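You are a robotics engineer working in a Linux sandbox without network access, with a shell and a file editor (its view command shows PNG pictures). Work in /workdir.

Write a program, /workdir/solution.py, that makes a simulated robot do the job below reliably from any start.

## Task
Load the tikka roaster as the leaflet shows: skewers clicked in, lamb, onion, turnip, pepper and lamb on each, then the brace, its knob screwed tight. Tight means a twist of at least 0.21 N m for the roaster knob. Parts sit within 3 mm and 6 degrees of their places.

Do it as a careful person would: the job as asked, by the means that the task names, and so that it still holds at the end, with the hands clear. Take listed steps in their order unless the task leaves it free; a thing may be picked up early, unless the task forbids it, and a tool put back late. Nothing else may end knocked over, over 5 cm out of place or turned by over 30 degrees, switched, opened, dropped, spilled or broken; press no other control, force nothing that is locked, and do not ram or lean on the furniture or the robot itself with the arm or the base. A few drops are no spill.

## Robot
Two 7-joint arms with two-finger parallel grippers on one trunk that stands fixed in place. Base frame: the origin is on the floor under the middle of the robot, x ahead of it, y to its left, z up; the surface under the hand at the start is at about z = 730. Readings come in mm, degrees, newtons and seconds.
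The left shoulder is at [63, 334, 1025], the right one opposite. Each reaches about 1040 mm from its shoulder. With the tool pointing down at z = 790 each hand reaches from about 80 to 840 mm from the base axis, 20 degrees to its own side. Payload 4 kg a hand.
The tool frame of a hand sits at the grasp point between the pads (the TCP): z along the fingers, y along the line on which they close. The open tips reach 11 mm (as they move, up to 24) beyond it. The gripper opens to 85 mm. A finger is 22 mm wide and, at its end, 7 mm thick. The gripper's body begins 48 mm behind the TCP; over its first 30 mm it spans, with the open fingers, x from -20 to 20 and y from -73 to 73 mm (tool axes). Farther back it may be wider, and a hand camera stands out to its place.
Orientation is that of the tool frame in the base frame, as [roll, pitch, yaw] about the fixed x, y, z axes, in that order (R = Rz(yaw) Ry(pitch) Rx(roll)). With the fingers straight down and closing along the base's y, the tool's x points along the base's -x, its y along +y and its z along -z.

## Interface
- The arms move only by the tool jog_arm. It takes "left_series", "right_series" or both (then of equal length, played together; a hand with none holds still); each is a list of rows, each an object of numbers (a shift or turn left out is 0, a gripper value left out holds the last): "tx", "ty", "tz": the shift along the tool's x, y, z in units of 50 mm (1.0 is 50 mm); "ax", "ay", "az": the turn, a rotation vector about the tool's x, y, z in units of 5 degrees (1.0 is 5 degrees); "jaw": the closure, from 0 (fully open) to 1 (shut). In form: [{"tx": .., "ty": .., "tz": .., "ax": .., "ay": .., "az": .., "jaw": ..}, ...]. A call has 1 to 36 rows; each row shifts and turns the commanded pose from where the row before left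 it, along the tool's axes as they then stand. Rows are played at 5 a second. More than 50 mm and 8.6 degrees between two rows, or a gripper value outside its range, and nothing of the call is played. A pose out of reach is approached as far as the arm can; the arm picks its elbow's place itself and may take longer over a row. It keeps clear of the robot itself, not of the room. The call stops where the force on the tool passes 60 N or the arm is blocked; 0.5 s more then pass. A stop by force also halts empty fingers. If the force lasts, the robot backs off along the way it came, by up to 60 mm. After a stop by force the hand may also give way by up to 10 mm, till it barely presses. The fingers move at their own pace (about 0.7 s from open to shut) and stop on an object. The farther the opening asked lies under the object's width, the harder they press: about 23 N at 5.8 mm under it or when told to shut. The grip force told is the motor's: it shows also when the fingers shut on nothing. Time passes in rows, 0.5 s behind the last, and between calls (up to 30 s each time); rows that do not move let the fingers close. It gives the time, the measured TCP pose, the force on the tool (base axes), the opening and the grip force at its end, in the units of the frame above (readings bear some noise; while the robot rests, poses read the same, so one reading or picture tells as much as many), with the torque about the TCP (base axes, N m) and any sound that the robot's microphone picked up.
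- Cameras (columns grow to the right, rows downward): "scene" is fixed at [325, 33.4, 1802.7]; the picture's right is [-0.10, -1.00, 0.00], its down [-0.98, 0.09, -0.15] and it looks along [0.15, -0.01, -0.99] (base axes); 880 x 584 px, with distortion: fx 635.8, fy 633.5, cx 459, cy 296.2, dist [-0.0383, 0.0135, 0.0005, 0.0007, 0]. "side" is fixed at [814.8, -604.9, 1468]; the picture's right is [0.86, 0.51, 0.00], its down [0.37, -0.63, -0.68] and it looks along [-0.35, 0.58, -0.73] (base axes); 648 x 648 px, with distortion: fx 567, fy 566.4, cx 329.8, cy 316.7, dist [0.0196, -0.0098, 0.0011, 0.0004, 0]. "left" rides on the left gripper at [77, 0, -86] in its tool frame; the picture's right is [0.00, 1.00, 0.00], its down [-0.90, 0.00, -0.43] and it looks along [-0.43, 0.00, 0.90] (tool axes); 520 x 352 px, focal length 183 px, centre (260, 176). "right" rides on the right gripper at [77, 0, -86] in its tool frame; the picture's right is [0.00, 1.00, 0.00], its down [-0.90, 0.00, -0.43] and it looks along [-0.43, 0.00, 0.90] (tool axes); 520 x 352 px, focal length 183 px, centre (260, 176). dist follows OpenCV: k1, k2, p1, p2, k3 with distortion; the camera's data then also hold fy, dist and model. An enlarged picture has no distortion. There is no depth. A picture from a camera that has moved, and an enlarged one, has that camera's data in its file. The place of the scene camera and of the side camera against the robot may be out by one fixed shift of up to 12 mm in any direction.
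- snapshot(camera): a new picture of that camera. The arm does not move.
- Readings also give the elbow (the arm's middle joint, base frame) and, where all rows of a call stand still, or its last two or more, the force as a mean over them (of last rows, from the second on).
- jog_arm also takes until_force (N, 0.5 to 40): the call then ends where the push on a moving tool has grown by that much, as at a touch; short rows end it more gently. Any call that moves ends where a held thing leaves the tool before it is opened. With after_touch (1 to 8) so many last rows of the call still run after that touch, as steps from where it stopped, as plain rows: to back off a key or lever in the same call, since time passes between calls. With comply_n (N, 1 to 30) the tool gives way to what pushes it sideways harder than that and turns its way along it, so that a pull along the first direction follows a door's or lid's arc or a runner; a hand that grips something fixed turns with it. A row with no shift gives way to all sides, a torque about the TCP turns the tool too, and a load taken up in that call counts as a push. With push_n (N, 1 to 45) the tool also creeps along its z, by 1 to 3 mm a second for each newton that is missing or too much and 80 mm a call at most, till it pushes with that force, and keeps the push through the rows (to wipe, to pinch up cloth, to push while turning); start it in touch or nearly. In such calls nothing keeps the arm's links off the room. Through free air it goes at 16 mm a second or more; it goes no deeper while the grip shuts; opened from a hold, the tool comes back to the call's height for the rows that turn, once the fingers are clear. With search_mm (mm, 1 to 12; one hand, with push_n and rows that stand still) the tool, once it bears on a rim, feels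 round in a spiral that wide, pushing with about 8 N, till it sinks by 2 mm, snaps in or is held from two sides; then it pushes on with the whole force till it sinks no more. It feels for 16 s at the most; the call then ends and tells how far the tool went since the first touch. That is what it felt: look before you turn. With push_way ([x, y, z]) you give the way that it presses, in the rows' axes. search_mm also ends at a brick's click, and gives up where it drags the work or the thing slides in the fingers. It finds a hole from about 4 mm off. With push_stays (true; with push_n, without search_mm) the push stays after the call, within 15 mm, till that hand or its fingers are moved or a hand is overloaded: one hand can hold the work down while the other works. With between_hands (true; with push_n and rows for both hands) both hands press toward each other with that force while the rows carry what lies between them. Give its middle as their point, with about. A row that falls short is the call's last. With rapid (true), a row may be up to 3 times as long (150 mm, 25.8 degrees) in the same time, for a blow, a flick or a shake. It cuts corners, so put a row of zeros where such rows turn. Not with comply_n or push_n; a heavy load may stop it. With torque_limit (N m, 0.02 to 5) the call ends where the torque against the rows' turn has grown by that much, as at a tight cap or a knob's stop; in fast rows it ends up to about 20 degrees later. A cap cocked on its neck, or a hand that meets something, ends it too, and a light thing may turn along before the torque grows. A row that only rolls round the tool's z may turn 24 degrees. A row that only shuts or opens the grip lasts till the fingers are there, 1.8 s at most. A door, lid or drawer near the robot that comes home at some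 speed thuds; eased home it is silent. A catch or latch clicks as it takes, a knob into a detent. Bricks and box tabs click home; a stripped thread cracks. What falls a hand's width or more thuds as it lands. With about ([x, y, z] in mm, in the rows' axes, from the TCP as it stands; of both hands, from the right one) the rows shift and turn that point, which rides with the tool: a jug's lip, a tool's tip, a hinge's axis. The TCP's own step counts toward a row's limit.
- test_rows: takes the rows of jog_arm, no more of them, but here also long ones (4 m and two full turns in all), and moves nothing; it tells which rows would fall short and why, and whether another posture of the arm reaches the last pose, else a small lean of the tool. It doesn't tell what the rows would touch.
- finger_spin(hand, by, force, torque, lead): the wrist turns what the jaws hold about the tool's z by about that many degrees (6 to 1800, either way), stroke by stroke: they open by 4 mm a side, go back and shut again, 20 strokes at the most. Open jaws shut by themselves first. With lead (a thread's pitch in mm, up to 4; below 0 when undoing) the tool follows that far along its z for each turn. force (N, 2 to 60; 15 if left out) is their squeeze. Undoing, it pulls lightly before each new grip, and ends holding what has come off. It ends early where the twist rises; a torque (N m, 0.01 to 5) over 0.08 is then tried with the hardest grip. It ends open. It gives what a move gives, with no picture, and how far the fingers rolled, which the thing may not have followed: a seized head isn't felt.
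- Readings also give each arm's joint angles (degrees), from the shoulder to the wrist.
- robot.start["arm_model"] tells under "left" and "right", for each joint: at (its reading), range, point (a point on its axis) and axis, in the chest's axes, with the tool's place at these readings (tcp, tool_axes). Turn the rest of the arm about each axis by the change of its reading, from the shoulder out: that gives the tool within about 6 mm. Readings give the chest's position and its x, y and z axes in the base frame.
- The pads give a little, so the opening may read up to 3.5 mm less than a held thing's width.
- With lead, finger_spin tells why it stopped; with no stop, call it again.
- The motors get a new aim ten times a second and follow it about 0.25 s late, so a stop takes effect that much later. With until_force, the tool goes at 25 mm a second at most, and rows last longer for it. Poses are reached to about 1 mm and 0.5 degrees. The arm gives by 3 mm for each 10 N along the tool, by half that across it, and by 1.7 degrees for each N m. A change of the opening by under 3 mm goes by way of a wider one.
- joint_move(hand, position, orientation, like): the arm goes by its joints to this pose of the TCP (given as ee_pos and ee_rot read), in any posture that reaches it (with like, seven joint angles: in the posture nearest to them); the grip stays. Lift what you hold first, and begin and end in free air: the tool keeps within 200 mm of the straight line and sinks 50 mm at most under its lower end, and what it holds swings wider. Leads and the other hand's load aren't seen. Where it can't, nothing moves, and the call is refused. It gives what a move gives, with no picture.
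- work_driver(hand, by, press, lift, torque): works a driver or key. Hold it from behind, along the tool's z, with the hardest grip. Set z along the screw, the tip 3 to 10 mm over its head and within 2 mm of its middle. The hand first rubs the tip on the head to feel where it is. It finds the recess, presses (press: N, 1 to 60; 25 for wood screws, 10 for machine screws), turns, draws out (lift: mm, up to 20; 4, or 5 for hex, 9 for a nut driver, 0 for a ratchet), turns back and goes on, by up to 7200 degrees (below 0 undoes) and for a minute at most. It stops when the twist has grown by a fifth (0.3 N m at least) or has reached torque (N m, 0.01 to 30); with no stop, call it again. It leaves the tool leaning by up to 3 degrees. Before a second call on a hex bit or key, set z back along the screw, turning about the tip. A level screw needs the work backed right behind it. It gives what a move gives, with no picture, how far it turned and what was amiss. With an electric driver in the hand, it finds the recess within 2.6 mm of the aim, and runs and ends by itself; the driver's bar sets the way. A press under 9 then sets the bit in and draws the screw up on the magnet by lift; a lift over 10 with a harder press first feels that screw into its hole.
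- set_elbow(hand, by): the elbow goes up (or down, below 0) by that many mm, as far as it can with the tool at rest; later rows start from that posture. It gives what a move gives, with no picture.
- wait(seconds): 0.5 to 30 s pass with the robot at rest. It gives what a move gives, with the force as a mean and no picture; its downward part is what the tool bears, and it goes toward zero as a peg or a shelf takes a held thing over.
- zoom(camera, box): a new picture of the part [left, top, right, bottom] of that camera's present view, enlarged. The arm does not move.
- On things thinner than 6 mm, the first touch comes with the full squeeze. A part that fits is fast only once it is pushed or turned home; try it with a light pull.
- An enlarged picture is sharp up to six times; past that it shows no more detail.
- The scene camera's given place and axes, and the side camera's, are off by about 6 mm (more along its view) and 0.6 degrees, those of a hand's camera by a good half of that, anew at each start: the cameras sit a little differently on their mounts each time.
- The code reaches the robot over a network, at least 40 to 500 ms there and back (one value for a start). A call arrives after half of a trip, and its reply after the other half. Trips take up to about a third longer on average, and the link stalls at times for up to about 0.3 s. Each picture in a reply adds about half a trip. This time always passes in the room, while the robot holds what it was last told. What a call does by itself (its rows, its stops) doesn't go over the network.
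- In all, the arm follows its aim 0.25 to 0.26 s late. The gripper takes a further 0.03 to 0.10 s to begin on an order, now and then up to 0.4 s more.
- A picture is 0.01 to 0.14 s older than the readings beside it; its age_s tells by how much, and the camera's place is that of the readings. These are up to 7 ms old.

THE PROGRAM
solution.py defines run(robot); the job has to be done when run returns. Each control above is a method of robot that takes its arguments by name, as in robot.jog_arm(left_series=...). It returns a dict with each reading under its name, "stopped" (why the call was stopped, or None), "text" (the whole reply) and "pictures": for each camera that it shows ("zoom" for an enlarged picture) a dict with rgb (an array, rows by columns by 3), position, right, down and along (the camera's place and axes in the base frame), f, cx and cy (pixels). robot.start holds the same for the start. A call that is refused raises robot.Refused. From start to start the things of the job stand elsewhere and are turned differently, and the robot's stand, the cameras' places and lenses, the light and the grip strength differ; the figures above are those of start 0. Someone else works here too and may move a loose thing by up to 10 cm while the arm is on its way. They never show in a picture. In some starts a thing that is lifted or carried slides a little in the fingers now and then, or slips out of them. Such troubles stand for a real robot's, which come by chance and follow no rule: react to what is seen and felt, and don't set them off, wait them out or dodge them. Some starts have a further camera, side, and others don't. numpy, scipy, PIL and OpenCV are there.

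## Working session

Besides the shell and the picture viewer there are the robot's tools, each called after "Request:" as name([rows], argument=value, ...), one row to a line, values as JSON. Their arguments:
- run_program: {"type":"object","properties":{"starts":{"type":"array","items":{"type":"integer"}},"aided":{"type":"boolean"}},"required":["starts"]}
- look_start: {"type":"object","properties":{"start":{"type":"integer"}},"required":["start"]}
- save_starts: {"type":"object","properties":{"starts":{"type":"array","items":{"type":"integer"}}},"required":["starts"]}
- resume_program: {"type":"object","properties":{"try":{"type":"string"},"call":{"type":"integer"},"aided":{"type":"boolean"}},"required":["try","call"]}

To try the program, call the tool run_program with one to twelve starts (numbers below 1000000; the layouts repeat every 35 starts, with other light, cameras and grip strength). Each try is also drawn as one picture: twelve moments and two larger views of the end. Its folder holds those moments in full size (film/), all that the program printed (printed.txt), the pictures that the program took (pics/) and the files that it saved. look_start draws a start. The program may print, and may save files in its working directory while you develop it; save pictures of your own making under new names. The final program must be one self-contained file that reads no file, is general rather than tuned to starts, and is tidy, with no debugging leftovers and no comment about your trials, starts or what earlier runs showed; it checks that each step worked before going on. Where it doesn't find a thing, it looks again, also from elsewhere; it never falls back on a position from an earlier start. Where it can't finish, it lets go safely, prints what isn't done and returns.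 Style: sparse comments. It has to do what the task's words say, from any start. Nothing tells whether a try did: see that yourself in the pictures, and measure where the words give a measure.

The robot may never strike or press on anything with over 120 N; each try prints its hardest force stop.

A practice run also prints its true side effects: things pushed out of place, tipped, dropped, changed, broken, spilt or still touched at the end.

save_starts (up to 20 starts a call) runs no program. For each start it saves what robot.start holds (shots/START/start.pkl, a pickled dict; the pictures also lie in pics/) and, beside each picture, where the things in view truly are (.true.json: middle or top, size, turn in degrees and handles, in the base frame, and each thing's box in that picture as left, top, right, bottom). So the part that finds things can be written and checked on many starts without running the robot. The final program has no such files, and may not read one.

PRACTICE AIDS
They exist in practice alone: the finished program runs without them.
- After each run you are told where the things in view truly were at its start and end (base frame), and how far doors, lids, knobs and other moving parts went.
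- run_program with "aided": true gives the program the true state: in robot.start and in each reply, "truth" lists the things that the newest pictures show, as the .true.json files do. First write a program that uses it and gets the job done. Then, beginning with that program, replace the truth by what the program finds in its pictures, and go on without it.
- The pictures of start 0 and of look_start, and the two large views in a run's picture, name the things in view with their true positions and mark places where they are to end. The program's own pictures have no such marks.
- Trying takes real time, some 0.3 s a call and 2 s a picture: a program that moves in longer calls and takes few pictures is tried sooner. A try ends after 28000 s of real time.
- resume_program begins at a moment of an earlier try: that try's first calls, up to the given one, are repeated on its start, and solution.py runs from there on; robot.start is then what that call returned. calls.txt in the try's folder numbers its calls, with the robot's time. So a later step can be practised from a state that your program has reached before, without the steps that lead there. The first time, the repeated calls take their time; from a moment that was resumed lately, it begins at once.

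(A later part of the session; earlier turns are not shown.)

```bash
cd /workdir; cat src/e_scene.py src/g_plan.py
```

```text
# What is known of the roaster and the counter

class Roaster:
    """The dish with its post; stacks holds None for an empty socket, else the pieces on that skewer."""

    def __init__(self):
        self.pose, self.stacks, self.knob = None, [None] * 3, None
        self.braced = self.tight = False

    @property
    def at(self):
        return self.pose[:3, 3]

    def holds(self, point):
        return norm((point - self.at)[:2]) < 88

    def roofs(self, point):
        """Whether a point lies down in the dish, among loaded skewers."""
        return self.holds(point) and any(self.stacks) and point[2] < TABLE + COLLAR

    def top(self, slot):
        return COLLAR + sum(piece.height for piece in self.stacks[slot])

    def lacking(self):
        """The kinds of the parts still to be fitted, in their order."""
        kinds = [Skewer] * self.stacks.count(None)
        kinds += [kind for layer, kind in enumerate(LAYERS) for stack in self.stacks if len(stack or []) <= layer]
        return kinds + [Brace] * (not self.braced) + [Knob] * (not self.tight)

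    def add(self, part, seat):
        slot = norm(SOCKETS - seat[:3, 3], axis=1).argmin()
        if isinstance(part, Skewer):
            self.stacks[slot] = []
        elif isinstance(part, Piece):
            self.stacks[slot].append(part)
        elif isinstance(part, Brace):
            self.braced = True
        else:
            self.knob = part

    def fittings(self, eye):
        """The outline of what shows how the roaster is turned."""
        if self.braced:
            return silhouette(placed(self.brace_seats()[0], Brace.plan), 4, eye)
        lines = []
        for slot, socket in enumerate(SOCKETS):
            if self.stacks[slot] is None:
                lines += [circle(socket + BOSS * UP, 4.4, 12, 1), circle(socket + BOSS * UP, 8.85, 16, -1)]
            else:
                lines.append(Skewer.rod(socket + (self.top(slot) + 8) * UP, socket + (COLLAR + ROD) * UP, eye))
            if self.stacks[slot] == []:
                lines.append(circle(socket + (COLLAR - 1) * UP, 10, 20))
        return np.vstack(lines)

    def outline(self, eye):
        lines = [circle(RIM * UP, 96, 72, 1), circle(RIM * UP, 92, 48, 1), circle(STUD * UP, 3, 16),
                 flanks((SHOULDER + 5) * UP, (STUD - 3) * UP, [4], 4, eye), self.fittings(eye)]
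        if not self.braced:
            lines += [circle(SHOULDER * UP, 7, 20), flanks(100 * UP, (SHOULDER - 4) * UP, [7.3], 12, eye)]
        return np.vstack(lines)

    def hulls(self):
        """What stands up from the dish, as convex bodies."""
        posts = [(np.zeros(3), 8, 12, STUD)]
        for slot, stack in enumerate(self.stacks):
            if stack is not None:
                posts += [(SOCKETS[slot], 3, COLLAR, COLLAR + ROD), (SOCKETS[slot], 11, DISH, COLLAR)]
            if stack:
                posts.append((SOCKETS[slot], 22, COLLAR, self.top(slot)))
        hulls = [np.vstack([circle(at + z * UP, radius, 8)[:, :3] for z in heights]) for at, radius, *heights in posts]
        if self.braced:
            hulls += list(apply(self.brace_seats()[0], Brace.hulls))
        return [apply(self.pose, hull) for hull in hulls]

    def body(self):
        parts = [balls(circle(z * UP, 93, 100)[:, :3], 3) for z in (8, RIM - 3)]
        parts += [column(12 * UP, (SHOULDER - 5) * UP, 7.3), column(SHOULDER * UP, (STUD - 4) * UP, 4),
                  balls(SOCKETS + 10 * UP, 10)]
        for slot, socket in enumerate(SOCKETS):
            if self.stacks[slot] is not None:
                parts.append(placed_balls(frame(socket + COLLAR * UP), Skewer.body))
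            if self.stacks[slot]:
                parts += [column(edge + (COLLAR + 8) * UP, edge + (self.top(slot) - 8) * UP, 8, 8)
                          for edge in circle(socket, 12, 8)[:, :3]]
        if self.braced:
            parts.append(placed_balls(self.brace_seats()[0], Brace.body))
        return placed_balls(self.pose, np.vstack(parts))

    def fit(self, shots, reaches, rim_only=False):
        def moved(x):
            return self.pose @ frame([x[0], x[1], 0], spin(2, x[2]))

        def model(x, shot):
            return placed(moved(x), self.outline(seen_from(moved(x), shot))[:72 if rim_only else None])

        x, quality = fit_outline(shots, model, np.zeros(3), [6, 6, 3], reaches)
        self.pose = moved(x)
        return quality

    def refit(self, shot, reaches):
        """Corrects the pose by a picture; returns False, and leaves it, unless that shows the roaster close to it."""
        before = self.pose
        if self.fit([shot], reaches) > 0.35 and norm((self.pose - before)[:3, 3]) < 5:
            return True
        self.pose = before
        return False

    def hidden_in(self, shot):
        return np.isfinite(shot.colours(placed(self.pose, self.outline(UP))[:, :3])).mean() < 0.4

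    def find(self, shots):
        """Looks for the black dish anywhere on the counter."""
        points = grid(COUNTER + RIM * UP, COUNTER_REACH, 4)
        black = colour_share("black", shots, points)
        found = peaks(mean_over(black, disc(23, 18)) - mean_over(black, disc(29, 26)), points, 0.45, 150)
        if found:
            self.pose = frame(found[0][0] - RIM * UP, np.eye(3) if self.pose is None else self.pose[:3, :3])
            self.fit(shots, [10, 6, 3], rim_only=True)
        return bool(found)

    def find_turn(self, shots, slack, margin=0.0):
        """Turns the roaster to where its fittings show, if they show there better by a margin; returns whether."""
        poses = self.pose @ frame(R=spin(2, np.arange(-60, 60, 0.5).reshape(8, 30)))
        scores = np.mean([[edge_score([shot], self.fittings(seen_from(some[15], shot)), some, slack) for some in poses]
                          for shot in shots], 0).ravel()
        better = scores.max() > scores[len(scores) // 2] + margin
        if better:
            self.pose = poses.reshape(-1, 4, 4)[scores.argmax()]
        return better

    def calibrate(self, camera, shots):
        """Fits the roaster's pose and the camera's mount together; returns whether they fit well."""
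        def model(x, shot, count=None):
            camera.mount = nudged(MOUNT, x[4:])
            self.pose = pose @ frame(x[:3], spin(2, x[3]))
            return placed(self.pose, self.outline(seen_from(self.pose, shot))[:count])

        pose = self.pose
        x = fit_outline(shots, lambda x, shot: model(x, shot, 72), np.zeros(10), [10, 10, 1, 0.1, 4, 4, 4, 0.4, 0.4, 0.4],
                        [12, 6, 3])[0]
        model(x, shots[0])
        self.find_turn(shots, 2)
        pose, x[:4] = self.pose, 0
        pose[2, 3] = TABLE
        x, quality = fit_outline(shots, model, x, [5, 5, 0.3, 3, 5, 5, 5, 1, 1, 1], [6, 4, 3, 2, 1, 0.8])
        model(x, shots[0])
        self.pose[2, 3] = TABLE
        camera.calibrated = quality > 0.5
        if not camera.calibrated:
            camera.mount = MOUNT
        return camera.calibrated

    @staticmethod
    def brace_seats():
        return frame((SHOULDER + 4) * UP, THIRDS @ spin(2, 180))

    def goal(self, part):
        """Where this part may go next."""
        if isinstance(part, Brace):
            return Goal(self, self.brace_seats(), STUD - SHOULDER, 5)
        if isinstance(part, Knob):
            return Goal(self, frame((STUD + 4) * UP, ALL_ROUND), 6, 0)
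        layers = [-1 if stack is None else len(stack) for stack in self.stacks]
        slots = np.flatnonzero(np.array(layers) == min(layers))
        if isinstance(part, Skewer):
            height, rise, slack = COLLAR, 13, 0
        else:
            height, rise = self.top(slots[0]) + part.height / 2, COLLAR + ROD - self.top(slots[0])
            slack = rise - 24
        seats = frame(SOCKETS[slots, None] + height * UP, ALL_ROUND).reshape(-1, 4, 4)
        return Goal(self, seats, rise, slack)


class Goal:
    """Seats in a base's frame. A part enters rise above its seat and may be let go slack above it."""

    def __init__(self, base, seats, rise, slack):
        self.base, self.seats, self.rise, self.slack = base, seats, rise, slack
        self.costs = np.zeros(len(seats))

    def shun(self, seat):
        self.costs += 2 * (norm(self.seats - seat, axis=(1, 2)) < 0.8)


class Scene:
    def __init__(self, wall):
        self.roaster, self.wall = Roaster(), wall
        self.parts, self.misses = [], []
        self.leaflet = self.stand = self.puck = self.bare = None

    def furniture(self):
        """The leaflet's wedge: its face and its two sides."""
        if self.leaflet is None:
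            return np.zeros((0, 4))
        edges = np.linspace(LEAFLET[:2], LEAFLET[:1:-1], 26)
        face = balls(np.linspace(edges[:, 0], edges[:, 1], 36), 5)
        sides = [column(top * [1, 1, 0], top, 5, 14) for top in edges[::2].reshape(-1, 3)]
        return placed_balls(self.leaflet, np.vstack([face, *sides]) * [1, 0.985, 1, 1] + [3, 0, -2, 0])

    def obstacles(self, skip=None):
        found = [self.furniture(), self.roaster.body()]
        found += [placed_balls(part.pose, part.body) for part in self.parts if part is not skip]
        if self.stand is not None:
            found.append(placed_balls(self.stand, balls(grid(-8 * UP, (18, 72), 9), 8)))
        pucks = [part.pose for part in self.parts if isinstance(part, Brace) and part is not skip]
        found += [placed_balls(pose, PUCK) for pose in (pucks if self.puck is None else [self.puck])]
        return np.vstack(found)

    def wall_gap(self, points):
        return (self.wall[:3, 3] - points) @ self.wall[:3, 1]

    def mask(self, shot, loaded=True):
        """Blanks out the leaflet's drawings and, if asked, what is loaded on the roaster."""
        shot.hide([apply(self.leaflet, LEAFLET), *(self.roaster.hulls() if loaded else [])])

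    def find_roaster(self, shots):
        """Looks for the roaster afresh; returns whether it was found."""
        roaster, before = self.roaster, self.roaster.pose
        for shot in shots:
            self.mask(shot, loaded=False)
        if roaster.find(shots):
            roaster.find_turn(shots, 2)
            if roaster.fit(shots, [4, 2.5, 1.5]) > 0.35:
                return True
        roaster.pose = before
        return False

    def missed(self, part):
        """The grips that went wrong on such a part in this place."""
        return [grip for other, grip in self.misses if type(other) is type(part) and other.beside(part)]

    def doubt(self, part):
        return part.doubt + 0.25 * len(self.missed(part))

    def search(self, kind, shots, centre=COUNTER, reach=COUNTER_REACH):
        centre = np.r_[centre[:2], TABLE]
        for shot in shots:
            self.mask(shot, loaded=kind is not Brace)
        found = kind.search(self, shots, centre, reach)
        sure = [part for part in found if not self.missed(part)]
        if kind in FALLEN and len(sure) < self.roaster.lacking().count(kind):
            for shot, part in product(shots, sure):
                shot.hide(apply(part.pose, part.hulls))
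            fallen = FALLEN[kind].search(self, shots, centre, reach)
            found = fallen + [part for part in found if not any(part.beside(other) for other in fallen)]
        return [part for part in found if self.wall_gap(part.middle) > 8]

    def resting_places(self, part):
        """Where a part can be put down: its stand, or bare places within easy reach; upright, on its side or as it lay."""
        if part.origin is not None:
            return [Goal(Part(part.origin), frame(R=part.turns), 30, 0)]
        (points, bare), obstacles = self.bare, self.obstacles(part)
        nearest = cKDTree(obstacles[:, :2]).query(points[..., :2])[0]
        score = np.minimum(nearest, 110) - 0.15 * norm(points[..., :2] - [450, 30], axis=-1)
        score -= 400 * (1 - spread_over(bare, disc(10)))
        ways = [(np.eye(3), 100 * isinstance(part, Skewer)), (part.lay, 4)]
        if isinstance(part, (Piece, Knob)):
            ways += [(spin(0, 90) @ turn, 2) for turn in part.turns if turn[2, 2] > 0]
        seats = frame(R=np.concatenate([ALL_ROUND @ turn for turn, _ in ways])) @ frame(-part.focus)
        seats = shifted(seats, -np.outer(apply(seats, part.hulls.reshape(-1, 3))[..., 2].min(-1), UP))
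        goals = []
        for spot, value in peaks(score, points, score.max() - 45, 110)[:3]:
            goals.append(Goal(Part(frame(spot)), seats, 20, 0))
            goals[-1].costs += np.repeat([cost for _, cost in ways], len(ALL_ROUND)) + (score.max() - value) / 30
            goals[-1].costs += crowding(gaps(shifted(seats, spot), part.box[None], obstacles) - 10)
        return goals


# Choosing grips, seats and routes

SAFE, HOVER = TABLE + 185, TABLE + 220
FAR = 25.0


def gaps(poses, boxes, obstacles):
    """The least distance, up to FAR, between boxes set at each of the poses and the balls."""
    flat = poses.reshape(-1, 4, 4).astype(np.float32)
    least = np.full(len(flat), FAR)
    low, high = boxes[:, 0].min(0) - FAR - 12, boxes[:, 1].max(0) + FAR + 12
    for first in range(0, len(flat), 200):
        some = flat[first:first + 200]
        local = (obstacles[:, :3].astype(np.float32) - some[:, None, :3, 3]) @ some[:, :3, :3]
        i, j = np.nonzero(((local > low) & (local < high)).all(-1))
        beyond = np.abs(local[i, j, None] - boxes.mean(1)) - np.ptp(boxes, axis=1) / 2
        distance = norm(np.maximum(beyond, 0), axis=-1) + np.minimum(beyond.max(-1), 0)
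        np.minimum.at(least, first + i, distance.min(1) - obstacles[j, 3])
    return least.reshape(poses.shape[:-2])


def crowding(gap):
    return (over(6, gap) / 3) ** 2 + over(FAR, gap) / 80


def extremities(opening, part=None, held=None):
    """Corners of the hand and of its load, in the tool frame."""
    hand = box_corners(hand_boxes(opening)).reshape(-1, 3)
    if part is None:
        return hand
    load = apply(held, part.hulls.reshape(-1, 3))
    return np.concatenate([np.broadcast_to(hand, load.shape[:-2] + hand.shape), load], -2)


def raised(tools, corners, way=UP, level=HOVER):
    """The tool poses, moved along a way until all corners are above a level."""
    short = level - apply(tools, corners)[..., 2].min(-1)
    return shifted(tools, (over(short, 0) / way[..., 2])[..., None] * way)


def between(a, b, count):
    """Poses from a to b, which are turned alike."""
    return a + np.linspace(0, 1, count).reshape((-1,) + (1,) * a.ndim) * (b - a)


def viewpoint(target, R, ahead, height, aside=0.0):
    """Tool poses at a height from which the camera sees a target so many degrees ahead of straight down."""
    camera = R @ MOUNT[:3, 3]
    forward = unit(np.cross(UP, R[..., 1]))
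    drop = (height + camera[..., 2] - target[..., 2])[..., None]
    eye = target + drop * (UP - np.tan(np.radians(ahead))[..., None] * forward) + aside * R[..., 1]
    return frame(eye - camera, R)


class Planner:
    """Rates ways to move; a cost under 1 is easy, over 10 is hardly possible."""

    def __init__(self, scene, arms):
        self.scene, self.arms = scene, arms

    def other(self, arm):
        return self.arms[self.arms[0] is arm]

    def other_arm_gap(self, arm, wrist, tools):
        hand = np.linspace(tools[..., :3, 3], wrist, 3)
        return norm(hand[..., None, :] - self.other(arm).stance, axis=-1).min((0, -1))

    def posture_cost(self, arm, postures):
        elbow, wrist, tools = arm.kinematics.forward(postures)
        elbow_gap = self.scene.wall_gap(elbow)
        terms = [over(140, elbow_gap) / 40 + over(100, elbow_gap) / 8, over(90, self.scene.wall_gap(wrist)) / 15,
                 over(170, elbow[..., 1] * arm.side) / 80, over(220, wrist[..., 0]) / 50,
                 over(225, self.other_arm_gap(arm, wrist, tools)) / 12, postures[..., 5] < 0]
        return arm.kinematics.strain(postures) + sum(term ** 2 for term in terms)

    def ease(self, arm, path):
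        """Postures at the first of a path's poses (its first axis), and their costs along all of it."""
        postures = arm.kinematics.postures(path)
        cost = self.posture_cost(arm, postures).max(0) + (over(np.ptp(postures, axis=0).max(-1), 70) / 30) ** 2
        return postures[0], cost + np.abs(postures[0] - arm.joints).max(-1) / 400

    def clearance(self, tools, opening, obstacles):
        boxes = hand_boxes(opening)
        corners = apply(tools, box_corners(boxes).reshape(-1, 3))
        flat = np.minimum(self.scene.wall_gap(corners).min(-1) + 2, corners[..., 80:, 2].min(-1) - BOARD)
        return np.minimum(gaps(tools, boxes, obstacles), flat)

    def route_cost(self, arm, start, end):
        """The cost of going straight by the joints between postures."""
        on_way = np.linspace(*np.broadcast_arrays(start, end), 13)
        elbow, wrist, tools = arm.kinematics.forward(on_way)
        corners = apply(tools, extremities(arm.opening, arm.load, arm.load and arm.load.held))
        at = tools[..., :3, 3]
        terms = [over(SAFE, corners[..., 2].min(-1)) / 8, over(np.minimum(at[0], at[-1])[..., 2] - at[..., 2], 35) / 8,
                 over(norm(at - between(at[0], at[-1], 13), axis=-1), 130) / 30]
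        for room in (self.scene.wall_gap(corners).min(-1), self.scene.wall_gap(elbow) - 80,
                     self.scene.wall_gap(wrist) - 55, self.other_arm_gap(arm, wrist, tools) - 190, at[..., 0] - 175,
                     gaps(tools, hand_boxes(arm.opening), self.scene.furniture()[::3])):
            terms.append(over(np.minimum(np.minimum(room[0], room[-1]), FAR), room) / 6)
        return sum(term ** 2 for term in terms).max(0) + np.abs(end - start).max(-1) / 400

    def stations(self, arm):
        """Easy postures in the open to pass through, with their costs."""
        at = grid(np.array([490, 150 * arm.side, HOVER + 150]), (70, 70), 140)
        poses = frame(at[:, :, None, None], down(np.arange(0, 360, 45)[:, None], np.array([0, 25])))
        postures = arm.kinematics.postures(poses)[..., ::2, :].reshape(-1, 7)
        cost = self.posture_cost(arm, postures)
        fair = np.flatnonzero(cost <= max(2, np.percentile(cost, 3)))
        fair = fair[::len(fair) // 120 + 1]
        return postures[fair], cost[fair] + 0.3

    def route(self, arm, path, roundabout=False):
        """Postures that lead to the start of a path, by way of one or two in the open if need be."""
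        ends, end_cost = self.ease(arm, path)
        fair = np.argsort(end_cost)[:5]
        ends, end_cost = ends[fair], end_cost[fair]
        direct = end_cost + self.route_cost(arm, arm.joints, ends) + 100 * roundabout
        routes = [(direct.min(), [ends[direct.argmin()]])]
        if direct.min() > end_cost[0] + 1:
            stops, cost = self.stations(arm)
            there = cost + self.route_cost(arm, arm.joints, stops)
            onward = cost[:, None] + end_cost + self.route_cost(arm, stops[:, None], ends)
            end, onward = ends[onward.argmin(1)], onward.min(1)
            i = (there + onward - cost).argmin()
            routes.append((there[i] + onward[i] - cost[i], [stops[i], end[i]]))
            first, last = np.argsort(there)[:10], np.argsort(onward)[:10]
            total = there[first, None] + self.route_cost(arm, stops[first, None], stops[last]) + onward[last]
            i, j = np.unravel_index(total.argmin(), total.shape)
            routes.append((total[i, j], [stops[first[i]], stops[last[j]], end[last[j]]]))
        return min(routes, key=lambda route: route[0])[1]

    def grips(self, part, handle, skew, extra):
        """Ways to take a part: the opening, the paths (hover, near, grip), the part in the hand, and the costs."""
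        poses = part.pose @ frame(R=part.turns)
        R = poses[:, None, :3, :3] @ skew @ down(0, np.array(list(part.tilts), float))
        turn, tilt, floor = np.nonzero(((R[..., 2, 2] < -0.45) & (np.abs(R[..., 2, 1]) < 0.62))[..., None]
                                       & np.ones(len(part.floors), bool))
        if not len(turn):
            return
        poses, R, floors = poses[turn], R[turn, tilt], np.array(part.floors)[floor] + part.clearance
        handle = apply(poses, handle[None])[:, 0]
        across = np.clip(-12 * R[:, 2, 0], -part.off_centre, part.off_centre)
        span = part.span(frame(R=skew.T))
        obstacles, roofed = self.scene.obstacles(part), self.scene.roaster.roofs(part.at)
        for margin, cost in part.margins.items():
            opening = span + margin
            lowest = -11 * np.abs(R[:, 2, 0]) - across * R[:, 2, 0] - (opening / 2 + 6) * np.abs(R[:, 2, 1])
            depth = np.maximum(fingertip(span) + (floors - handle[:, 2] - lowest) / -R[:, 2, 2], 8)
            grip = frame(handle - across[:, None] * R[..., 0] - depth[:, None] * R[..., 2], R)
            held = inverse(grip) @ poses
            near = shifted(grip, 48 * (-R[..., 2] if roofed else unit(UP - R[:, 2, 1:2] * R[..., 1])))
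            cost = cost + np.array(list(part.tilts.values()))[tilt] + extra
            cost += (over(depth, 21) / 2.5) ** 2 + (part.vagueness > 5) * over(depth, 12) / 3 + (R[:, 2, 1] / 0.35) ** 2
            cost += crowding(self.clearance(between(near, grip, 4), opening, obstacles).min(0))
            cost += np.minimum((over(1, gaps(grip, hand_boxes(opening), part.bumps)) / 2.5) ** 2, 4)
            for missed in self.scene.missed(part):
                cost += 3 * (R[..., 1] @ missed[:3, 1]) ** 4 * np.maximum(R[..., 2] @ missed[:3, 2], 0) ** 4
            fair = np.flatnonzero(cost < 20)
            for way in (np.broadcast_to(UP, (len(fair), 3)), -R[fair, :, 2]) if len(fair) else ():
                hover = raised(near[fair], extremities(opening, part, held[fair]), way)
                rising = between(hover, near[fair], 9)
                gap = np.minimum(self.clearance(rising, opening + 10, obstacles),
                                 gaps(rising @ held[fair], part.box[None], obstacles)).min(0)
                yield opening, np.array([hover, near[fair], grip[fair]]), held[fair], cost[fair] + crowding(gap) / 2

    def options(self, part, hold, keen):
        for opening, paths, held, cost in self.grips(part, *hold):
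            for arm in self.arms:
                turn = norm(paths[0, :, :3, :3] - arm.tool[:3, :3], axis=(1, 2))
                total = cost + self.ease(arm, paths)[1].min(-1) + keen * (2 if arm.resting else np.minimum(2 * turn, 1))
                for i in np.flatnonzero(total < 25):
                    yield Plan(total[i], arm=arm, opening=opening, path=paths[:, i], held=held[i], handle=hold[0])

    def picking(self, part, goal, keen=0.2):
        """The best arm and grip for a part; relay tells that it has to be put down on the way.
        keen is what it costs to turn a hand, or to call on one that rests."""
        best, known = Plan(np.inf), {}
        for hold in part.holds:
            if best.cost < hold[2] + 1:
                continue
            for plan in sorted(self.options(part, hold, keen), key=lambda plan: plan.cost):
                if plan.cost >= best.cost:
                    break
                way = plan.arm, *plan.held[:3, 2].round(2), *plan.handle
                if way not in known:
                    known[way] = self.placing(plan.arm, part, plan.held, goal).cost
                plan.relay = known[way] > 5 or self.scene.roaster.roofs(part.at)
                plan.cost += min(known[way], 5)
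                best = min(best, plan, key=lambda plan: plan.cost)
        return best

    def placing(self, arm, part, held, goal):
        """The best seat for a part held like this, the way there (look, over, above, low), and the height to let go."""
        seated = goal.base.pose @ goal.seats @ inverse(held)
        R, span = seated[:, :3, :3], part.span(held)
        corners = extremities(span, part, held)
        tilt = np.degrees(np.arctan2(R[:, 2, 0], -R[:, 2, 2]))
        ahead = np.clip(np.clip(tilt - 12, -5, 32), tilt - 55, tilt + 10)
        look = raised(viewpoint(goal.base.at + RIM * UP, R, ahead, HOVER), corners)
        above = shifted(seated, (goal.rise + part.leeway) * UP)
        way = np.array([look, raised(above, corners, level=SAFE + 5), above, shifted(seated, goal.slack / 2 * UP)])
        cost = goal.costs + self.ease(arm, way)[1].min(-1) + (R[:, 2, 1] / 0.35) ** 2
        cost -= norm(seated[:, :2, 3] - arm.kinematics.shoulder[:2], axis=-1) / 1000 - 0.7
        fair = np.argsort(cost)[:24]
        obstacles = self.scene.obstacles(part)
        cost = cost[fair] + crowding(self.clearance(between(way[0, fair], way[1, fair], 3), span, obstacles).min(0) - 8)
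        heights = np.linspace(goal.rise + 12, 0, int(goal.rise / 8) + 3)
        lowered = shifted(seated[fair, None], heights[:, None] * UP)
        gap = np.minimum.accumulate(self.clearance(lowered, span + 9, obstacles), 1)
        total = cost[:, None] + crowding(gap) + (heights / 90) ** 2 + 100 * (heights > goal.slack)
        i, j = np.unravel_index(total.argmin(), total.shape)
        path = np.array([*way[:3, fair[i]], lowered[i, j]])
        return Plan(total[i, j], seat=goal.seats[fair[i]], height=heights[j], path=path)

    def view_cost(self, arm, poses):
        room = self.clearance(poses, arm.opening, self.scene.furniture())
        return self.ease(arm, poses[None])[1].min(-1) + crowding(room - 15)

    def best_view(self, arm, poses, cost=0.0):
        return poses[(cost + self.view_cost(arm, poses)).argmin()]

    def watching(self, arm, holder):
        """Where a hand's camera sees the other hand's load from beside, about along the line on which it is gripped."""
        R = down(np.arange(0, 360, 15)[:, None, None], np.array([-45, -30, -15, 0, 30, 45, 60])[:, None])
        sight = R @ MOUNT[:3, :3] @ unit(np.array([[x, y, 1] for x in (-0.7, 0, 0.7) for y in (-0.4, -0.1)]))[..., None]
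        poses = frame(holder.load.middle - 320 * sight[..., 0] - R @ MOUNT[:3, 3], R).reshape(-1, 4, 4)
        lowest = apply(poses, extremities(arm.opening))[..., 2].min(-1)
        cost = 3 * (1 - np.abs(sight.reshape(-1, 3) @ holder.tool[:3, 1])) + (over(SAFE + 10, lowest) / 5) ** 2
        cost += self.view_cost(arm, poses)
        return Plan(cost.min(), path=poses[cost.argmin()][None])


class Plan:
    def __init__(self, cost, **details):
        self.cost = cost
        self.__dict__.update(details)
```

View /workdir/runs/029_start1003/film.png

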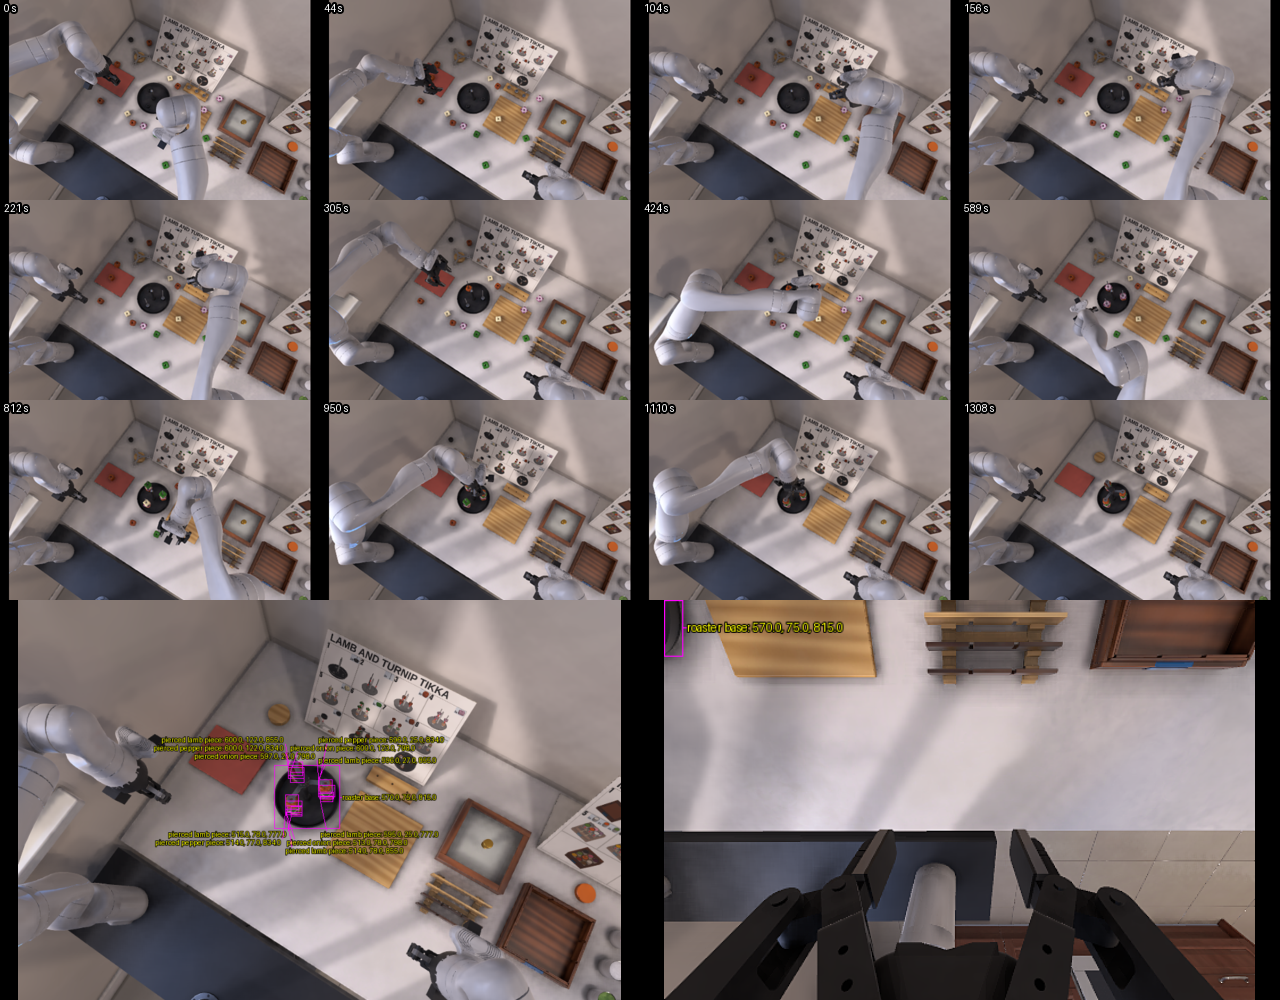

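```bash
cd /workdir; for s in 1002 1009 1011; do echo "== $s"; cat runs/029_start$s/printed.txt | head -40; ls runs/029_start$s; ls runs/029_start$s/pics | wc -l; done; cat dev/s38.py; cat dev/t1.py
```

```text
== 1002
Trying again: the skewer left the fingers.
Trying again: the skewer left the fingers.
Trying again: this skewer stood in a socket and only had to be clicked in.
Trying again: the skewer isn't where it was seen.
Trying again: the skewer isn't where it was seen.
Trying again: the skewer isn't where it was seen.
Trying again: there is no safe grip on the skewer.
Trying again: the fingers missed the skewer.
Trying again: the fingers missed the skewer.
Trying again: the skewer isn't where it was seen.
Trying again: the skewer isn't where it was seen.
Trying again: there is no safe grip on the skewer.
Trying again: the fingers missed the skewer.
Stopped: the next skewer couldn't be fitted.
Not done: skewer, lamb, lamb, lamb, onion, onion, onion, turnip, turnip, turnip, pepper, pepper, pepper, lamb, lamb, lamb, brace, knob
calls.txt
film
film.png
pics
printed.txt
solution.py
1208
== 1009
The skewer didn't go in; looking again.
The skewer didn't go in; looking again.
The skewer didn't go in; looking again.
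The skewer didn't go in; looking again.
The skewer didn't go in; looking again.
The skewer didn't go in; looking again.
The skewer didn't go in; looking again.
Trying again: the skewer couldn't be fitted from this grip.
Trying again: the skewer isn't where it was seen.
The roaster is loaded and its knob is tight.
calls.txt
film
film.png
pics
printed.txt
solution.py
476
== 1011
Trying again: the turnip isn't where it was seen.
Trying again: the turnip isn't where it was seen.
Trying again: the turnip isn't where it was seen.
The roaster is loaded and its knob is tight.
calls.txt
film
film.png
pics
printed.txt
solution.py
482
import cv2,glob,os,sys,numpy as np
from util import montage
ims=[]
for a in sys.argv[3:]:
    n,p=a.split(':')
    f=sorted([f for f in glob.glob('/workdir/runs/%s/pics/*.png'%n.replace('_','_start')) if '/000_' not in f],key=lambda f:int(os.path.basename(f).split('_')[0]))
    for i in map(int,p.split(',')):
        im=cv2.imread(f[i-1])[...,::-1]; im=np.uint8(255*(im/255.)**0.8); w=int(sys.argv[2]); im=cv2.resize(im,(w,w*352//520),interpolation=cv2.INTER_AREA); cv2.putText(im,str(i),(2,14),0,.5,(255,255,0)); ims.append(im)
montage(ims,int(sys.argv[1]),'/workdir/v/a.png')
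from off import *
import sys
def feats(shots,stand):
    holes=stand@frame(np.outer([-50,0,50],[0,1,0])+13.7*UP); out=[]
    for h in holes:
        old=np.nan_to_num(colour_share("wood",shots,grid(h[:3,3],5,1)),nan=1).mean()
        ring=circle(h[:3,3],6.5,16)[:,:3]
        new=np.nanmean(colour_share("wood",shots,ring,1.0))
        out.append((old,new,float(FallenSkewer.likeness(shots,h))))
    return out
for p in sys.argv[1:]:
  for r in runs(p):
    n=len(r.SH); surveys=[i for i in range(n-11) if [r.SH[i+k]['f']<190 for k in range(12)]==[True,False,False]*4 and r.SH[i]['hand']=='right' and r.SH[i+6]['hand']=='left']
    cal={x['hand']:x['mount'] for x in r.SH}
    for j,i in enumerate(surveys[:3]):
        sh=[r.shot(i+k,hide=False) for k in range(12) if k%3]
        for s in sh: s.camera.mount=cal[s.hand]
        if j==0: stand,sc=find_stand(sh,COUNTER,COUNTER_REACH)
        print(p,r.name,i,' | '.join('%.2f %.2f %.2f'%f for f in feats(sh,stand)))
```

```bash
cd /workdir; cat src/c_things.py src/f_arm.py
```

```text
# Colours and the counter's fixtures

COUNTER, COUNTER_REACH = np.array([590.0, 110.0, TABLE]), (380, 520)
THIRDS = spin(2, np.array([0, 120, 240]))
ALL_ROUND = spin(2, np.arange(0, 360, 15))
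SOCKETS = THIRDS @ np.array([56.0, 0, 0])
DISH, RIM, BOSS, COLLAR, SHOULDER, STUD, ROD = 4.5, 22.0, 19.2, 32.6, 152.0, 170.0, 133.5
LEAFLET = np.array([[0, 210, 0], [0, -210, 0], [0, -210, 297], [0, 210, 297]]) @ spin(1, 30).T
STAND = np.array([[25, 78, 0], [-25, 78, 0], [-25, -78, 0], [25, -78, 0]], float)


def coloured(name, log):
    red, yellow, green, light = hues(log)
    return {"lamb": lambda: (red > 0.33) & (yellow > -0.15) & (np.abs(yellow - 0.8 * red + 0.38) > 0.085),
            "onion": lambda: (green < -0.1) & (yellow < np.minimum(0.16 - 0.45 * red, 0.04)) & (light > -1.1),
            "turnip": lambda: (green > 0.075) & (np.abs(red) < 0.115) & (light > -0.95),
            "pepper": lambda: red < -0.25,
            "wood": lambda: (np.abs(red - 0.2) < 0.1) & (green > 0.05) & (yellow > 0.22),
            "board": lambda: coloured("wood", log) | (red > 0.4) & (np.abs(yellow - 0.8 * red + 0.38) < 0.085),
            "black": lambda: (light < -0.65) & (np.abs(red - np.clip(yellow, -0.3, 0) / 2) < 0.2) & (yellow < 0.2),
            "bare": lambda: (np.abs(green) < 0.075) & (np.abs(red) < 0.12) & (light > -1.05)}[name]()


def views_of(shots, points, steepest=10.0):
    """The colours of the points in each picture, but for those seen at too flat an angle."""
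    views = np.array([shot.colours(points) for shot in shots])
    for view, shot in zip(views, shots):
        ray = shot.eye - points
        view[norm(ray[..., :2], axis=-1) > steepest * ray[..., 2]] = np.nan
    return views


def showing(shots, point, steepest=1.3):
    return [shot for shot in shots if np.isfinite(views_of([shot], point[None], steepest)).all()]


def colour_share(name, shots, points, steepest=10.0):
    """For each point, the share of the pictures that show this colour there; NaN where none shows it."""
    views = views_of(shots, points, steepest)
    seen = np.isfinite(views[..., 0]).sum(0)
    return coloured(name, views).sum(0) / np.where(seen, seen, np.nan)


def balls(points, radius):
    points = np.reshape(points, (-1, 3))
    return np.c_[points, np.full(len(points), radius)]


def column(foot, top, radius, spacing=5):
    return balls(np.linspace(foot, top, int(norm(top - foot) / spacing) + 2), radius)


PUCK = np.vstack([balls(circle(z * UP, radius, 24)[:, :3], 6) for z in (-10, -17) for radius in (9, 18, 27)])


def placed_balls(T, body):
    return np.c_[apply(T, body[:, :3]), body[:, 3]]


def nudged(pose, x, pivot=np.zeros(3)):
    return pose @ frame(pivot + x[..., :3], rotation(x[..., 3:])) @ frame(-pivot)


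def find_wall(shots):
    points = grid(COUNTER + [0, 470, 0], (350, 200), 2)
    return match_flat(shots, line([-300, 0, 0], [300, 0, 0], 150), points, np.arange(-4, 4.1, 0.25))[0]


def find_leaflet(shots):
    points = grid(COUNTER + [220, -60, 6], (130, 400), 2)
    foot = match_flat(shots, line(*LEAFLET[:2], 100), points, np.arange(-6, 6.1, 0.5))[0][0]
    poses = foot @ frame(grid(np.zeros(3), (15, 200), 3).reshape(-1, 3))
    scores = edge_score(shots, polygon(LEAFLET, 12), poses, 2.5)
    return poses[scores.argmax()], scores.max()


def find_stand(shots, centre, reach):
    points = grid(centre + 18 * UP, reach, 2)
    wood = spread_over(colour_share("wood", shots, points), disc(16))
    return match_flat(shots, polygon(STAND, 3), points, np.arange(0, 180, 3), np.minimum(wood, 0.25) - 0.25)[0]


def seen_from(pose, shot):
    """Where the eye is in the frame of a pose."""
    return (shot.eye - pose[:3, 3]) @ pose[:3, :3]


# One arm with its hand and camera

AXES = ("tx", "ty", "tz", "ax", "ay", "az")
OPEN = 85.2


def turn_between(a, b):
    return Rotation.from_matrix(a[:3, :3].T @ b[:3, :3]).as_rotvec(degrees=True)


class Arm:
    def __init__(self, robot, readings, name):
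        self.robot, self.readings, self.name = robot, readings, name
        self.side = 1 if name == "left" else -1
        self.kinematics = Kinematics(self.side, readings["chest position"])
        self.camera = Camera()
        self.rest = frame([350, 320 if name == "left" else -380, TABLE + 280], down(0, 0))
        self.load, self.way_out, self.heard = None, [], ""

    def call(self, control, **arguments):
        reply = getattr(self.robot, control)(**arguments)
        self.readings.update(reply)
        self.heard += " ".join(line for line in reply["text"].splitlines() if line.startswith("heard"))
        return reply

    def reading(self, name):
        return np.array(self.readings[f"{self.name}_{name}"], float)

    @property
    def tool(self):
        return frame(self.reading("ee_pos"), Rotation.from_euler("xyz", self.reading("ee_rot"), degrees=True).as_matrix())

    @property
    def joints(self):
        return self.reading("joint angles")

    @property
    def opening(self):
        return float(self.reading("grip_width"))

    @property
    def squeeze(self):
        return float(self.reading("finger_force"))

    @property
    def holding(self):
        return self.squeeze > 1.8 and self.opening > 2

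    @property
    def resting(self):
        return norm(self.tool - self.rest) < 15

    @property
    def stance(self):
        """Points of hand and forearm while the other arm moves: at rest, unless this one holds something."""
        if not self.load:
            return apply(self.rest, np.array([[0, 0, 0], [0, 0, -150], [0, 0, -310], [-150, 0, -370]]))
        elbow, wrist, tool = self.kinematics.forward(self.joints)
        return np.vstack([np.linspace(tool[:3, 3], wrist, 3), (wrist + elbow) / 2])

    def play(self, rows, **options):
        """Plays rows; returns whether they ran to their end."""
        for first in range(0, len(rows), 36):
            stopped = self.call("jog_arm", **{self.name + "_series": rows[first:first + 36]}, **options)["stopped"]
            self.check_load()
            if stopped:
                return False
        return True

    def check_load(self):
        if self.load:
            self.load.pose = self.tool @ self.load.held
            if not self.holding:
                raise Setback(f"the {self.load.kind} left the fingers")

    def jog(self, *legs, opening=None, until_force=None):
        """Moves in straight lines; each leg is a pose and the millimetres to a row. What could roll off goes slowly."""
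        rows, at, most = [], self.tool, 20 if self.load and self.load.firm else 45
        for target, step in legs:
            shift, turn = (target[:3, 3] - at[:3, 3]) @ at[:3, :3], turn_between(at, target)
            count = int(max(norm(shift) / min(step, most), norm(turn) / 7)) + 1
            for i in range(count):
                along = shift @ rotation(turn * i / count)
                rows.append(dict(zip(AXES, (np.r_[along / 50, turn / 5] / count).tolist())))
            at = target
        if opening is not None:
            rows[0]["jaw"] = 1 - opening / OPEN
        return self.play(rows + [{}], **({"until_force": until_force} if until_force else {}))

    def distance_to(self, target):
        return norm((self.tool - target)[:3, 3])

    def move(self, *legs, **options):
        target = legs[-1][0]
        arrived = self.jog(*legs, **options)
        if arrived and self.distance_to(target) > 6:
            arrived = self.jog((target, 12))
        if not arrived or self.distance_to(target) > 12:
            raise Setback(f"the {self.name} hand didn't get where it was sent")

    def align(self, target):
        for _ in range(3):
            if self.distance_to(target) > 0.6 or norm(turn_between(self.tool, target)) > 0.6:
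                self.move((target, 8))

    def swing(self, target, posture):
        angles = Rotation.from_matrix(target[:3, :3]).as_euler("xyz", degrees=True)
        reply = self.call("joint_move", hand=self.name, position=target[:3, 3].tolist(),
                          orientation=angles.tolist(), like=posture.tolist())
        self.check_load()
        if reply["stopped"] or self.distance_to(target) > 12:
            raise Setback(f"the {self.name} arm was stopped on its way")
        self.play([{}])

    def glide(self, posture):
        """Follows the way that the joints would take to a posture close by, at a jog's pace."""
        way = np.linspace(self.joints, posture, int(np.abs(posture - self.joints).max() / 10) + 2)[1:]
        self.jog(*[(tool, 45) for tool in self.kinematics.forward(way)[2]])

    def set_opening(self, *widths):
        self.play([{"jaw": 1 - float(np.clip(width / OPEN, 0, 1))} for width in widths] + [{}])

    def grasp(self, part):
        """Shuts on a part; food is squeezed only as hard as it bears."""
        held, before = inverse(self.tool) @ part.pose, self.opening
        span = part.span(held)
        least = min(span, part.width)
        if part.firm:
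            self.set_opening(0)
        else:
            asked = span - part.pinch
            self.set_opening(span + 3, asked)
            for _ in range(4):
                if 8 < self.squeeze < 21 or asked < least - 7:
                    break
                asked += -3.1 if self.squeeze < 2.5 else (self.squeeze - 14) / 5.5
                self.set_opening(asked)
        if self.squeeze < 5 or not least - 4 < self.opening < span + 5:
            self.set_opening(before)
            raise Setback(f"the fingers missed the {part.kind}")
        held[1, 3] -= apply(held, part.handle[None])[0, 1]
        self.load, part.gripped, part.held = part, held, held

    def release(self, margin):
        opening, self.load = max(self.opening, self.load.width, 11) + margin, None
        self.set_opening(opening)

    def look(self, point=None, radius=None, box=None):
        """A picture of the hand's camera: all of it, a box, or what lies within a radius of a point."""
        if point is not None:
            q = apply(inverse(self.tool @ self.camera.mount), point[None])[0]
            half = np.clip(radius * FOCAL * norm(q) / q[2] ** 2, 29.5, PICTURE[1] / 2) * PICTURE / PICTURE[1]
            middle = np.clip(q[:2] / q[2] * FOCAL + PICTURE / 2, half, PICTURE - half)
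            box = np.r_[middle - half, middle + half].round().astype(int).tolist()
        if box is None:
            picture = self.call("snapshot", camera=self.name)["pictures"][self.name]
        else:
            picture = self.call("zoom", camera=self.name, box=box)["pictures"]["zoom"]
        return Shot(picture, self.camera, self.tool, self.opening)

    def look_past_load(self, *where):
        shot = self.look(*where)
        if self.load:
            shot.hide(apply(self.load.pose, self.load.hulls))
        return shot
```

```bash
cd /workdir; cut -c1-190 runs/029_start1009/calls.txt | sed -n 60,260p | grep -v "zoom\|snapshot" | head -130
```

```text
60 111.8 s jog_arm
61 113.2 s jog_arm
62 116.8 s jog_arm
63 120.4 s jog_arm
64 121.4 s jog_arm
66 123.2 s jog_arm
67 128.8 s jog_arm
69 129.9 s jog_arm
70 130.9 s jog_arm
71 131.9 s jog_arm
72 133.8 s jog_arm
73 136.2 s jog_arm
74 137.4 s jog_arm
75 139.0 s jog_arm
77 146.1 s joint_move
78 146.9 s jog_arm
80 153.8 s joint_move
81 154.6 s jog_arm
82 159.5 s jog_arm
84 161.1 s jog_arm
85 166.7 s jog_arm
87 167.8 s jog_arm
88 170.7 s jog_arm
89 173.2 s jog_arm
90 174.4 s jog_arm
91 176.2 s jog_arm
92 177.2 s jog_arm
94 184.5 s joint_move
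95 185.3 s jog_arm
97 192.4 s joint_move
98 193.2 s jog_arm
99 200.3 s jog_arm
101 202.3 s jog_arm
102 207.9 s jog_arm
104 211.0 s jog_arm
105 213.6 s jog_arm
106 214.8 s jog_arm
107 216.6 s jog_arm
108 217.6 s jog_arm
110 224.8 s joint_move
111 225.6 s jog_arm
113 232.8 s joint_move
114 233.6 s jog_arm
115 237.1 s jog_arm
117 239.1 s jog_arm
118 244.7 s jog_arm
120 245.8 s jog_arm
121 246.8 s jog_arm
122 247.8 s jog_arm
123 250.5 s jog_arm
124 253.3 s jog_arm
125 255.9 s jog_arm
126 257.1 s jog_arm
127 259.0 s jog_arm
128 260.0 s jog_arm
130 267.3 s joint_move
131 268.1 s jog_arm
133 275.2 s joint_move
134 276.0 s jog_arm
135 279.0 s jog_arm
137 280.9 s jog_arm
138 286.5 s jog_arm
140 287.7 s jog_arm
141 290.0 s jog_arm
142 292.4 s jog_arm
143 293.6 s jog_arm
144 295.2 s jog_arm
145 296.2 s jog_arm
147 303.4 s joint_move
148 304.2 s jog_arm
150 311.3 s joint_move
151 312.1 s jog_arm
152 314.5 s jog_arm
154 316.7 s jog_arm
155 321.8 s jog_arm
156 323.6 s jog_arm
157 324.8 s jog_arm
158 326.9 s jog_arm
159 329.3 s joint_move
160 330.0 s jog_arm
162 335.0 s joint_move
163 335.8 s jog_arm
165 340.6 s joint_move
166 341.4 s jog_arm
167 344.6 s jog_arm
169 346.6 s jog_arm
170 352.1 s jog_arm
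172 353.5 s jog_arm
173 355.4 s jog_arm
174 356.6 s jog_arm
175 358.2 s jog_arm
177 363.0 s joint_move
178 363.8 s jog_arm
180 368.4 s joint_move
181 369.1 s jog_arm
182 372.1 s jog_arm
184 373.9 s jog_arm
185 379.4 s jog_arm
187 380.6 s jog_arm
188 382.6 s jog_arm
189 384.9 s jog_arm
190 386.1 s jog_arm
192 391.2 s joint_move
193 392.0 s jog_arm
195 397.0 s joint_move
196 397.7 s jog_arm
197 400.8 s jog_arm
198 405.2 s jog_arm
199 406.2 s jog_arm
200 408.2 s jog_arm
201 410.6 s jog_arm
202 411.6 s jog_arm
203 412.8 s jog_arm
204 414.7 s jog_arm
205 416.6 s jog_arm
206 418.0 s jog_arm
208 419.3 s jog_arm
211 423.4 s joint_move
212 424.2 s jog_arm
213 425.4 s jog_arm
215 430.6 s joint_move
216 431.4 s jog_arm
218 435.4 s joint_move
219 436.1 s jog_arm
221 441.0 s joint_move
222 441.8 s jog_arm
224 453.8 s joint_move
225 454.6 s jog_arm
229 456.9 s jog_arm
233 461.2 s joint_move
```

View /workdir/runs/029_start1009/film.png

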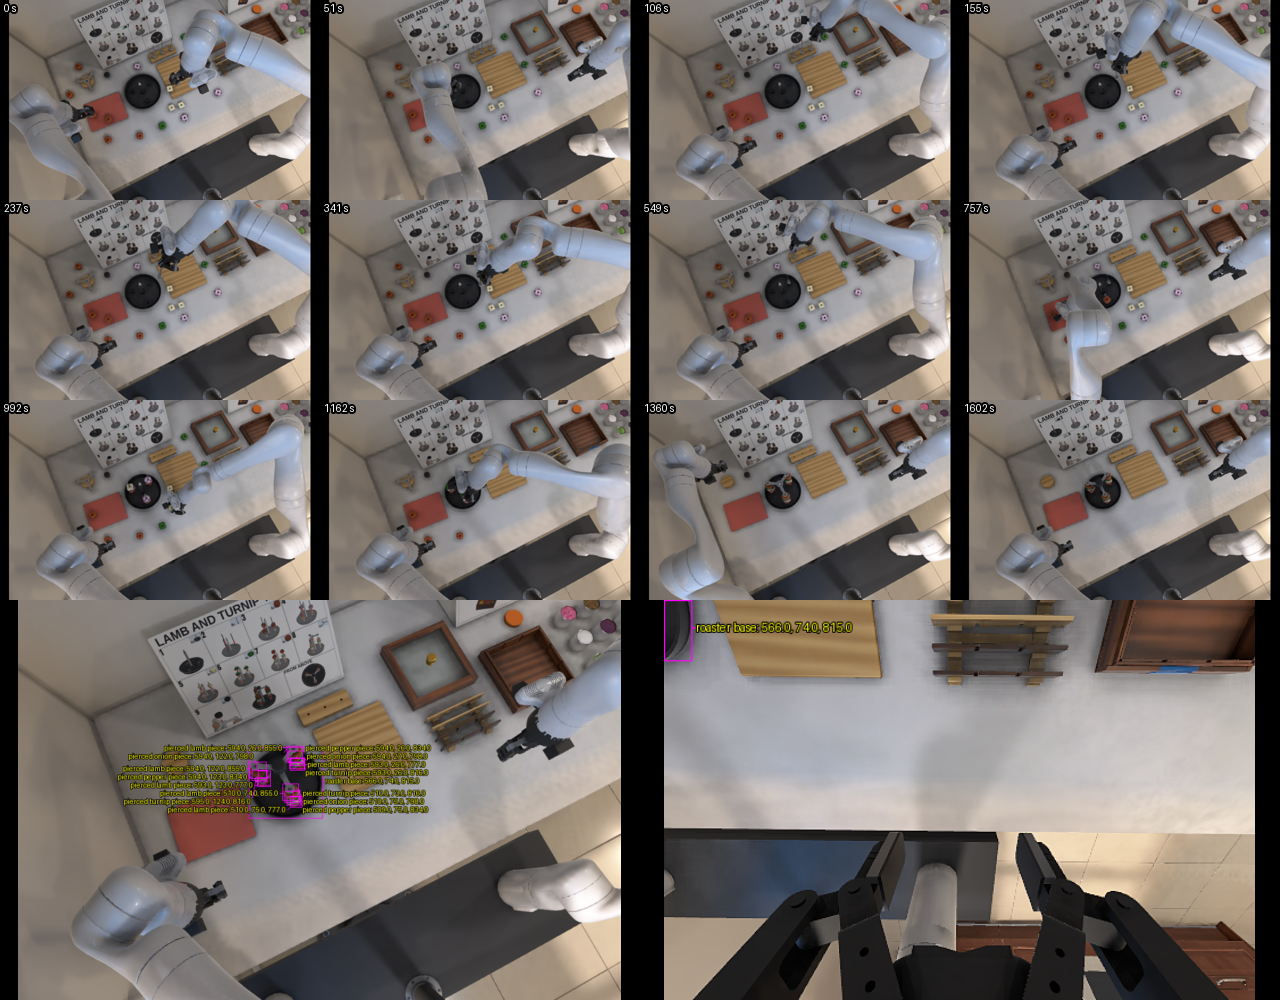

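```bash
cd /workdir; ls runs/029_start1009/pics | grep png | sort -n | sed -n 1,75p | tr '\n' ' '; sed -n 1,60p runs/029_start1009/calls.txt | tr '\n' ';' | cut -c1-1800
```

```text
000_left.png 000_right.png 000_scene.png 000_side.png 004_right.png 005_zoom.png 006_zoom.png 009_right.png 010_zoom.png 011_zoom.png 018_left.png 019_zoom.png 020_zoom.png 023_left.png 024_zoom.png 025_zoom.png 029_zoom.png 032_zoom.png 036_zoom.png 040_zoom.png 047_zoom.png 050_zoom.png 054_zoom.png 058_zoom.png 062_zoom.png 064_right.png 065_zoom.png 069_zoom.png 079_zoom.png 083_zoom.png 092_zoom.png 096_zoom.png 101_zoom.png 105_zoom.png 113_zoom.png 116_zoom.png 121_zoom.png 125_zoom.png 131_zoom.png 135_zoom.png 140_zoom.png 143_zoom.png 154_zoom.png 158_zoom.png 162_zoom.png 166_zoom.png 173_zoom.png 177_zoom.png 181_zoom.png 190_zoom.png 193_zoom.png 198_zoom.png 201_zoom.png 206_zoom.png 210_zoom.png 214_zoom.png 217_zoom.png 223_zoom.png 226_zoom.png 240_zoom.png 242_right.png 243_zoom.png 247_zoom.png 251_zoom.png 254_zoom.png 257_zoom.png 261_right.png 262_zoom.png 263_zoom.png 265_right.png 266_zoom.png 267_zoom.png 272_left.png 273_zoom.png 274_zoom.png 1 8.3 s joint_move;2 9.1 s jog_arm;3 9.1 s snapshot;4 9.2 s zoom;5 9.3 s zoom;6 11.6 s joint_move;7 12.4 s jog_arm;8 12.4 s snapshot;9 12.5 s zoom;10 12.6 s zoom;11 16.4 s joint_move;12 17.3 s jog_arm;13 27.1 s joint_move;14 27.9 s jog_arm;15 27.9 s snapshot;16 28.1 s zoom;17 28.2 s zoom;18 30.3 s joint_move;19 31.1 s jog_arm;20 31.2 s snapshot;21 31.3 s zoom;22 31.4 s zoom;23 37.2 s joint_move;24 38.0 s jog_arm;25 38.0 s zoom;26 41.0 s joint_move;27 41.8 s jog_arm;28 41.8 s zoom;29 45.1 s joint_move;30 46.0 s jog_arm;31 46.0 s zoom;32 51.0 s joint_move;33 51.8 s jog_arm;34 51.8 s zoom;35 56.3 s joint_move;36 57.0 s jog_arm;37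 62.8 s joint_move;38 63.6 s jog_arm;39 63.6 s zoom;40 66.5 s joint_move;41 67.3 s jog_arm;42 67.4 s zoom;43 69.9 s joint_move;44 70.6 s jog_arm;45 70.7 s zoom;46 74.8 s joint_move;47 75.6 s jog_arm;48 75.6 s zoom;49 100.2 s joint_move;50 101.0 s jog_arm;51 101.0 s zoom;52 102.3 s jog_arm;53 102.3 s snapshot;54 102.5 s zoom;55 104.2 s jog_arm;56 106.0 s jog_arm;57 106.0 s zoom;58 108.2 s jog_arm;59 110.3 s jog_arm;60 111.8 s jog_arm;
```

```bash
cd /workdir/dev; python s38.py 4 400 029_1009:23,24,25,26,27,28,29,30,31,32,33,34,35,36,37,38
```

```text
(no output)
```

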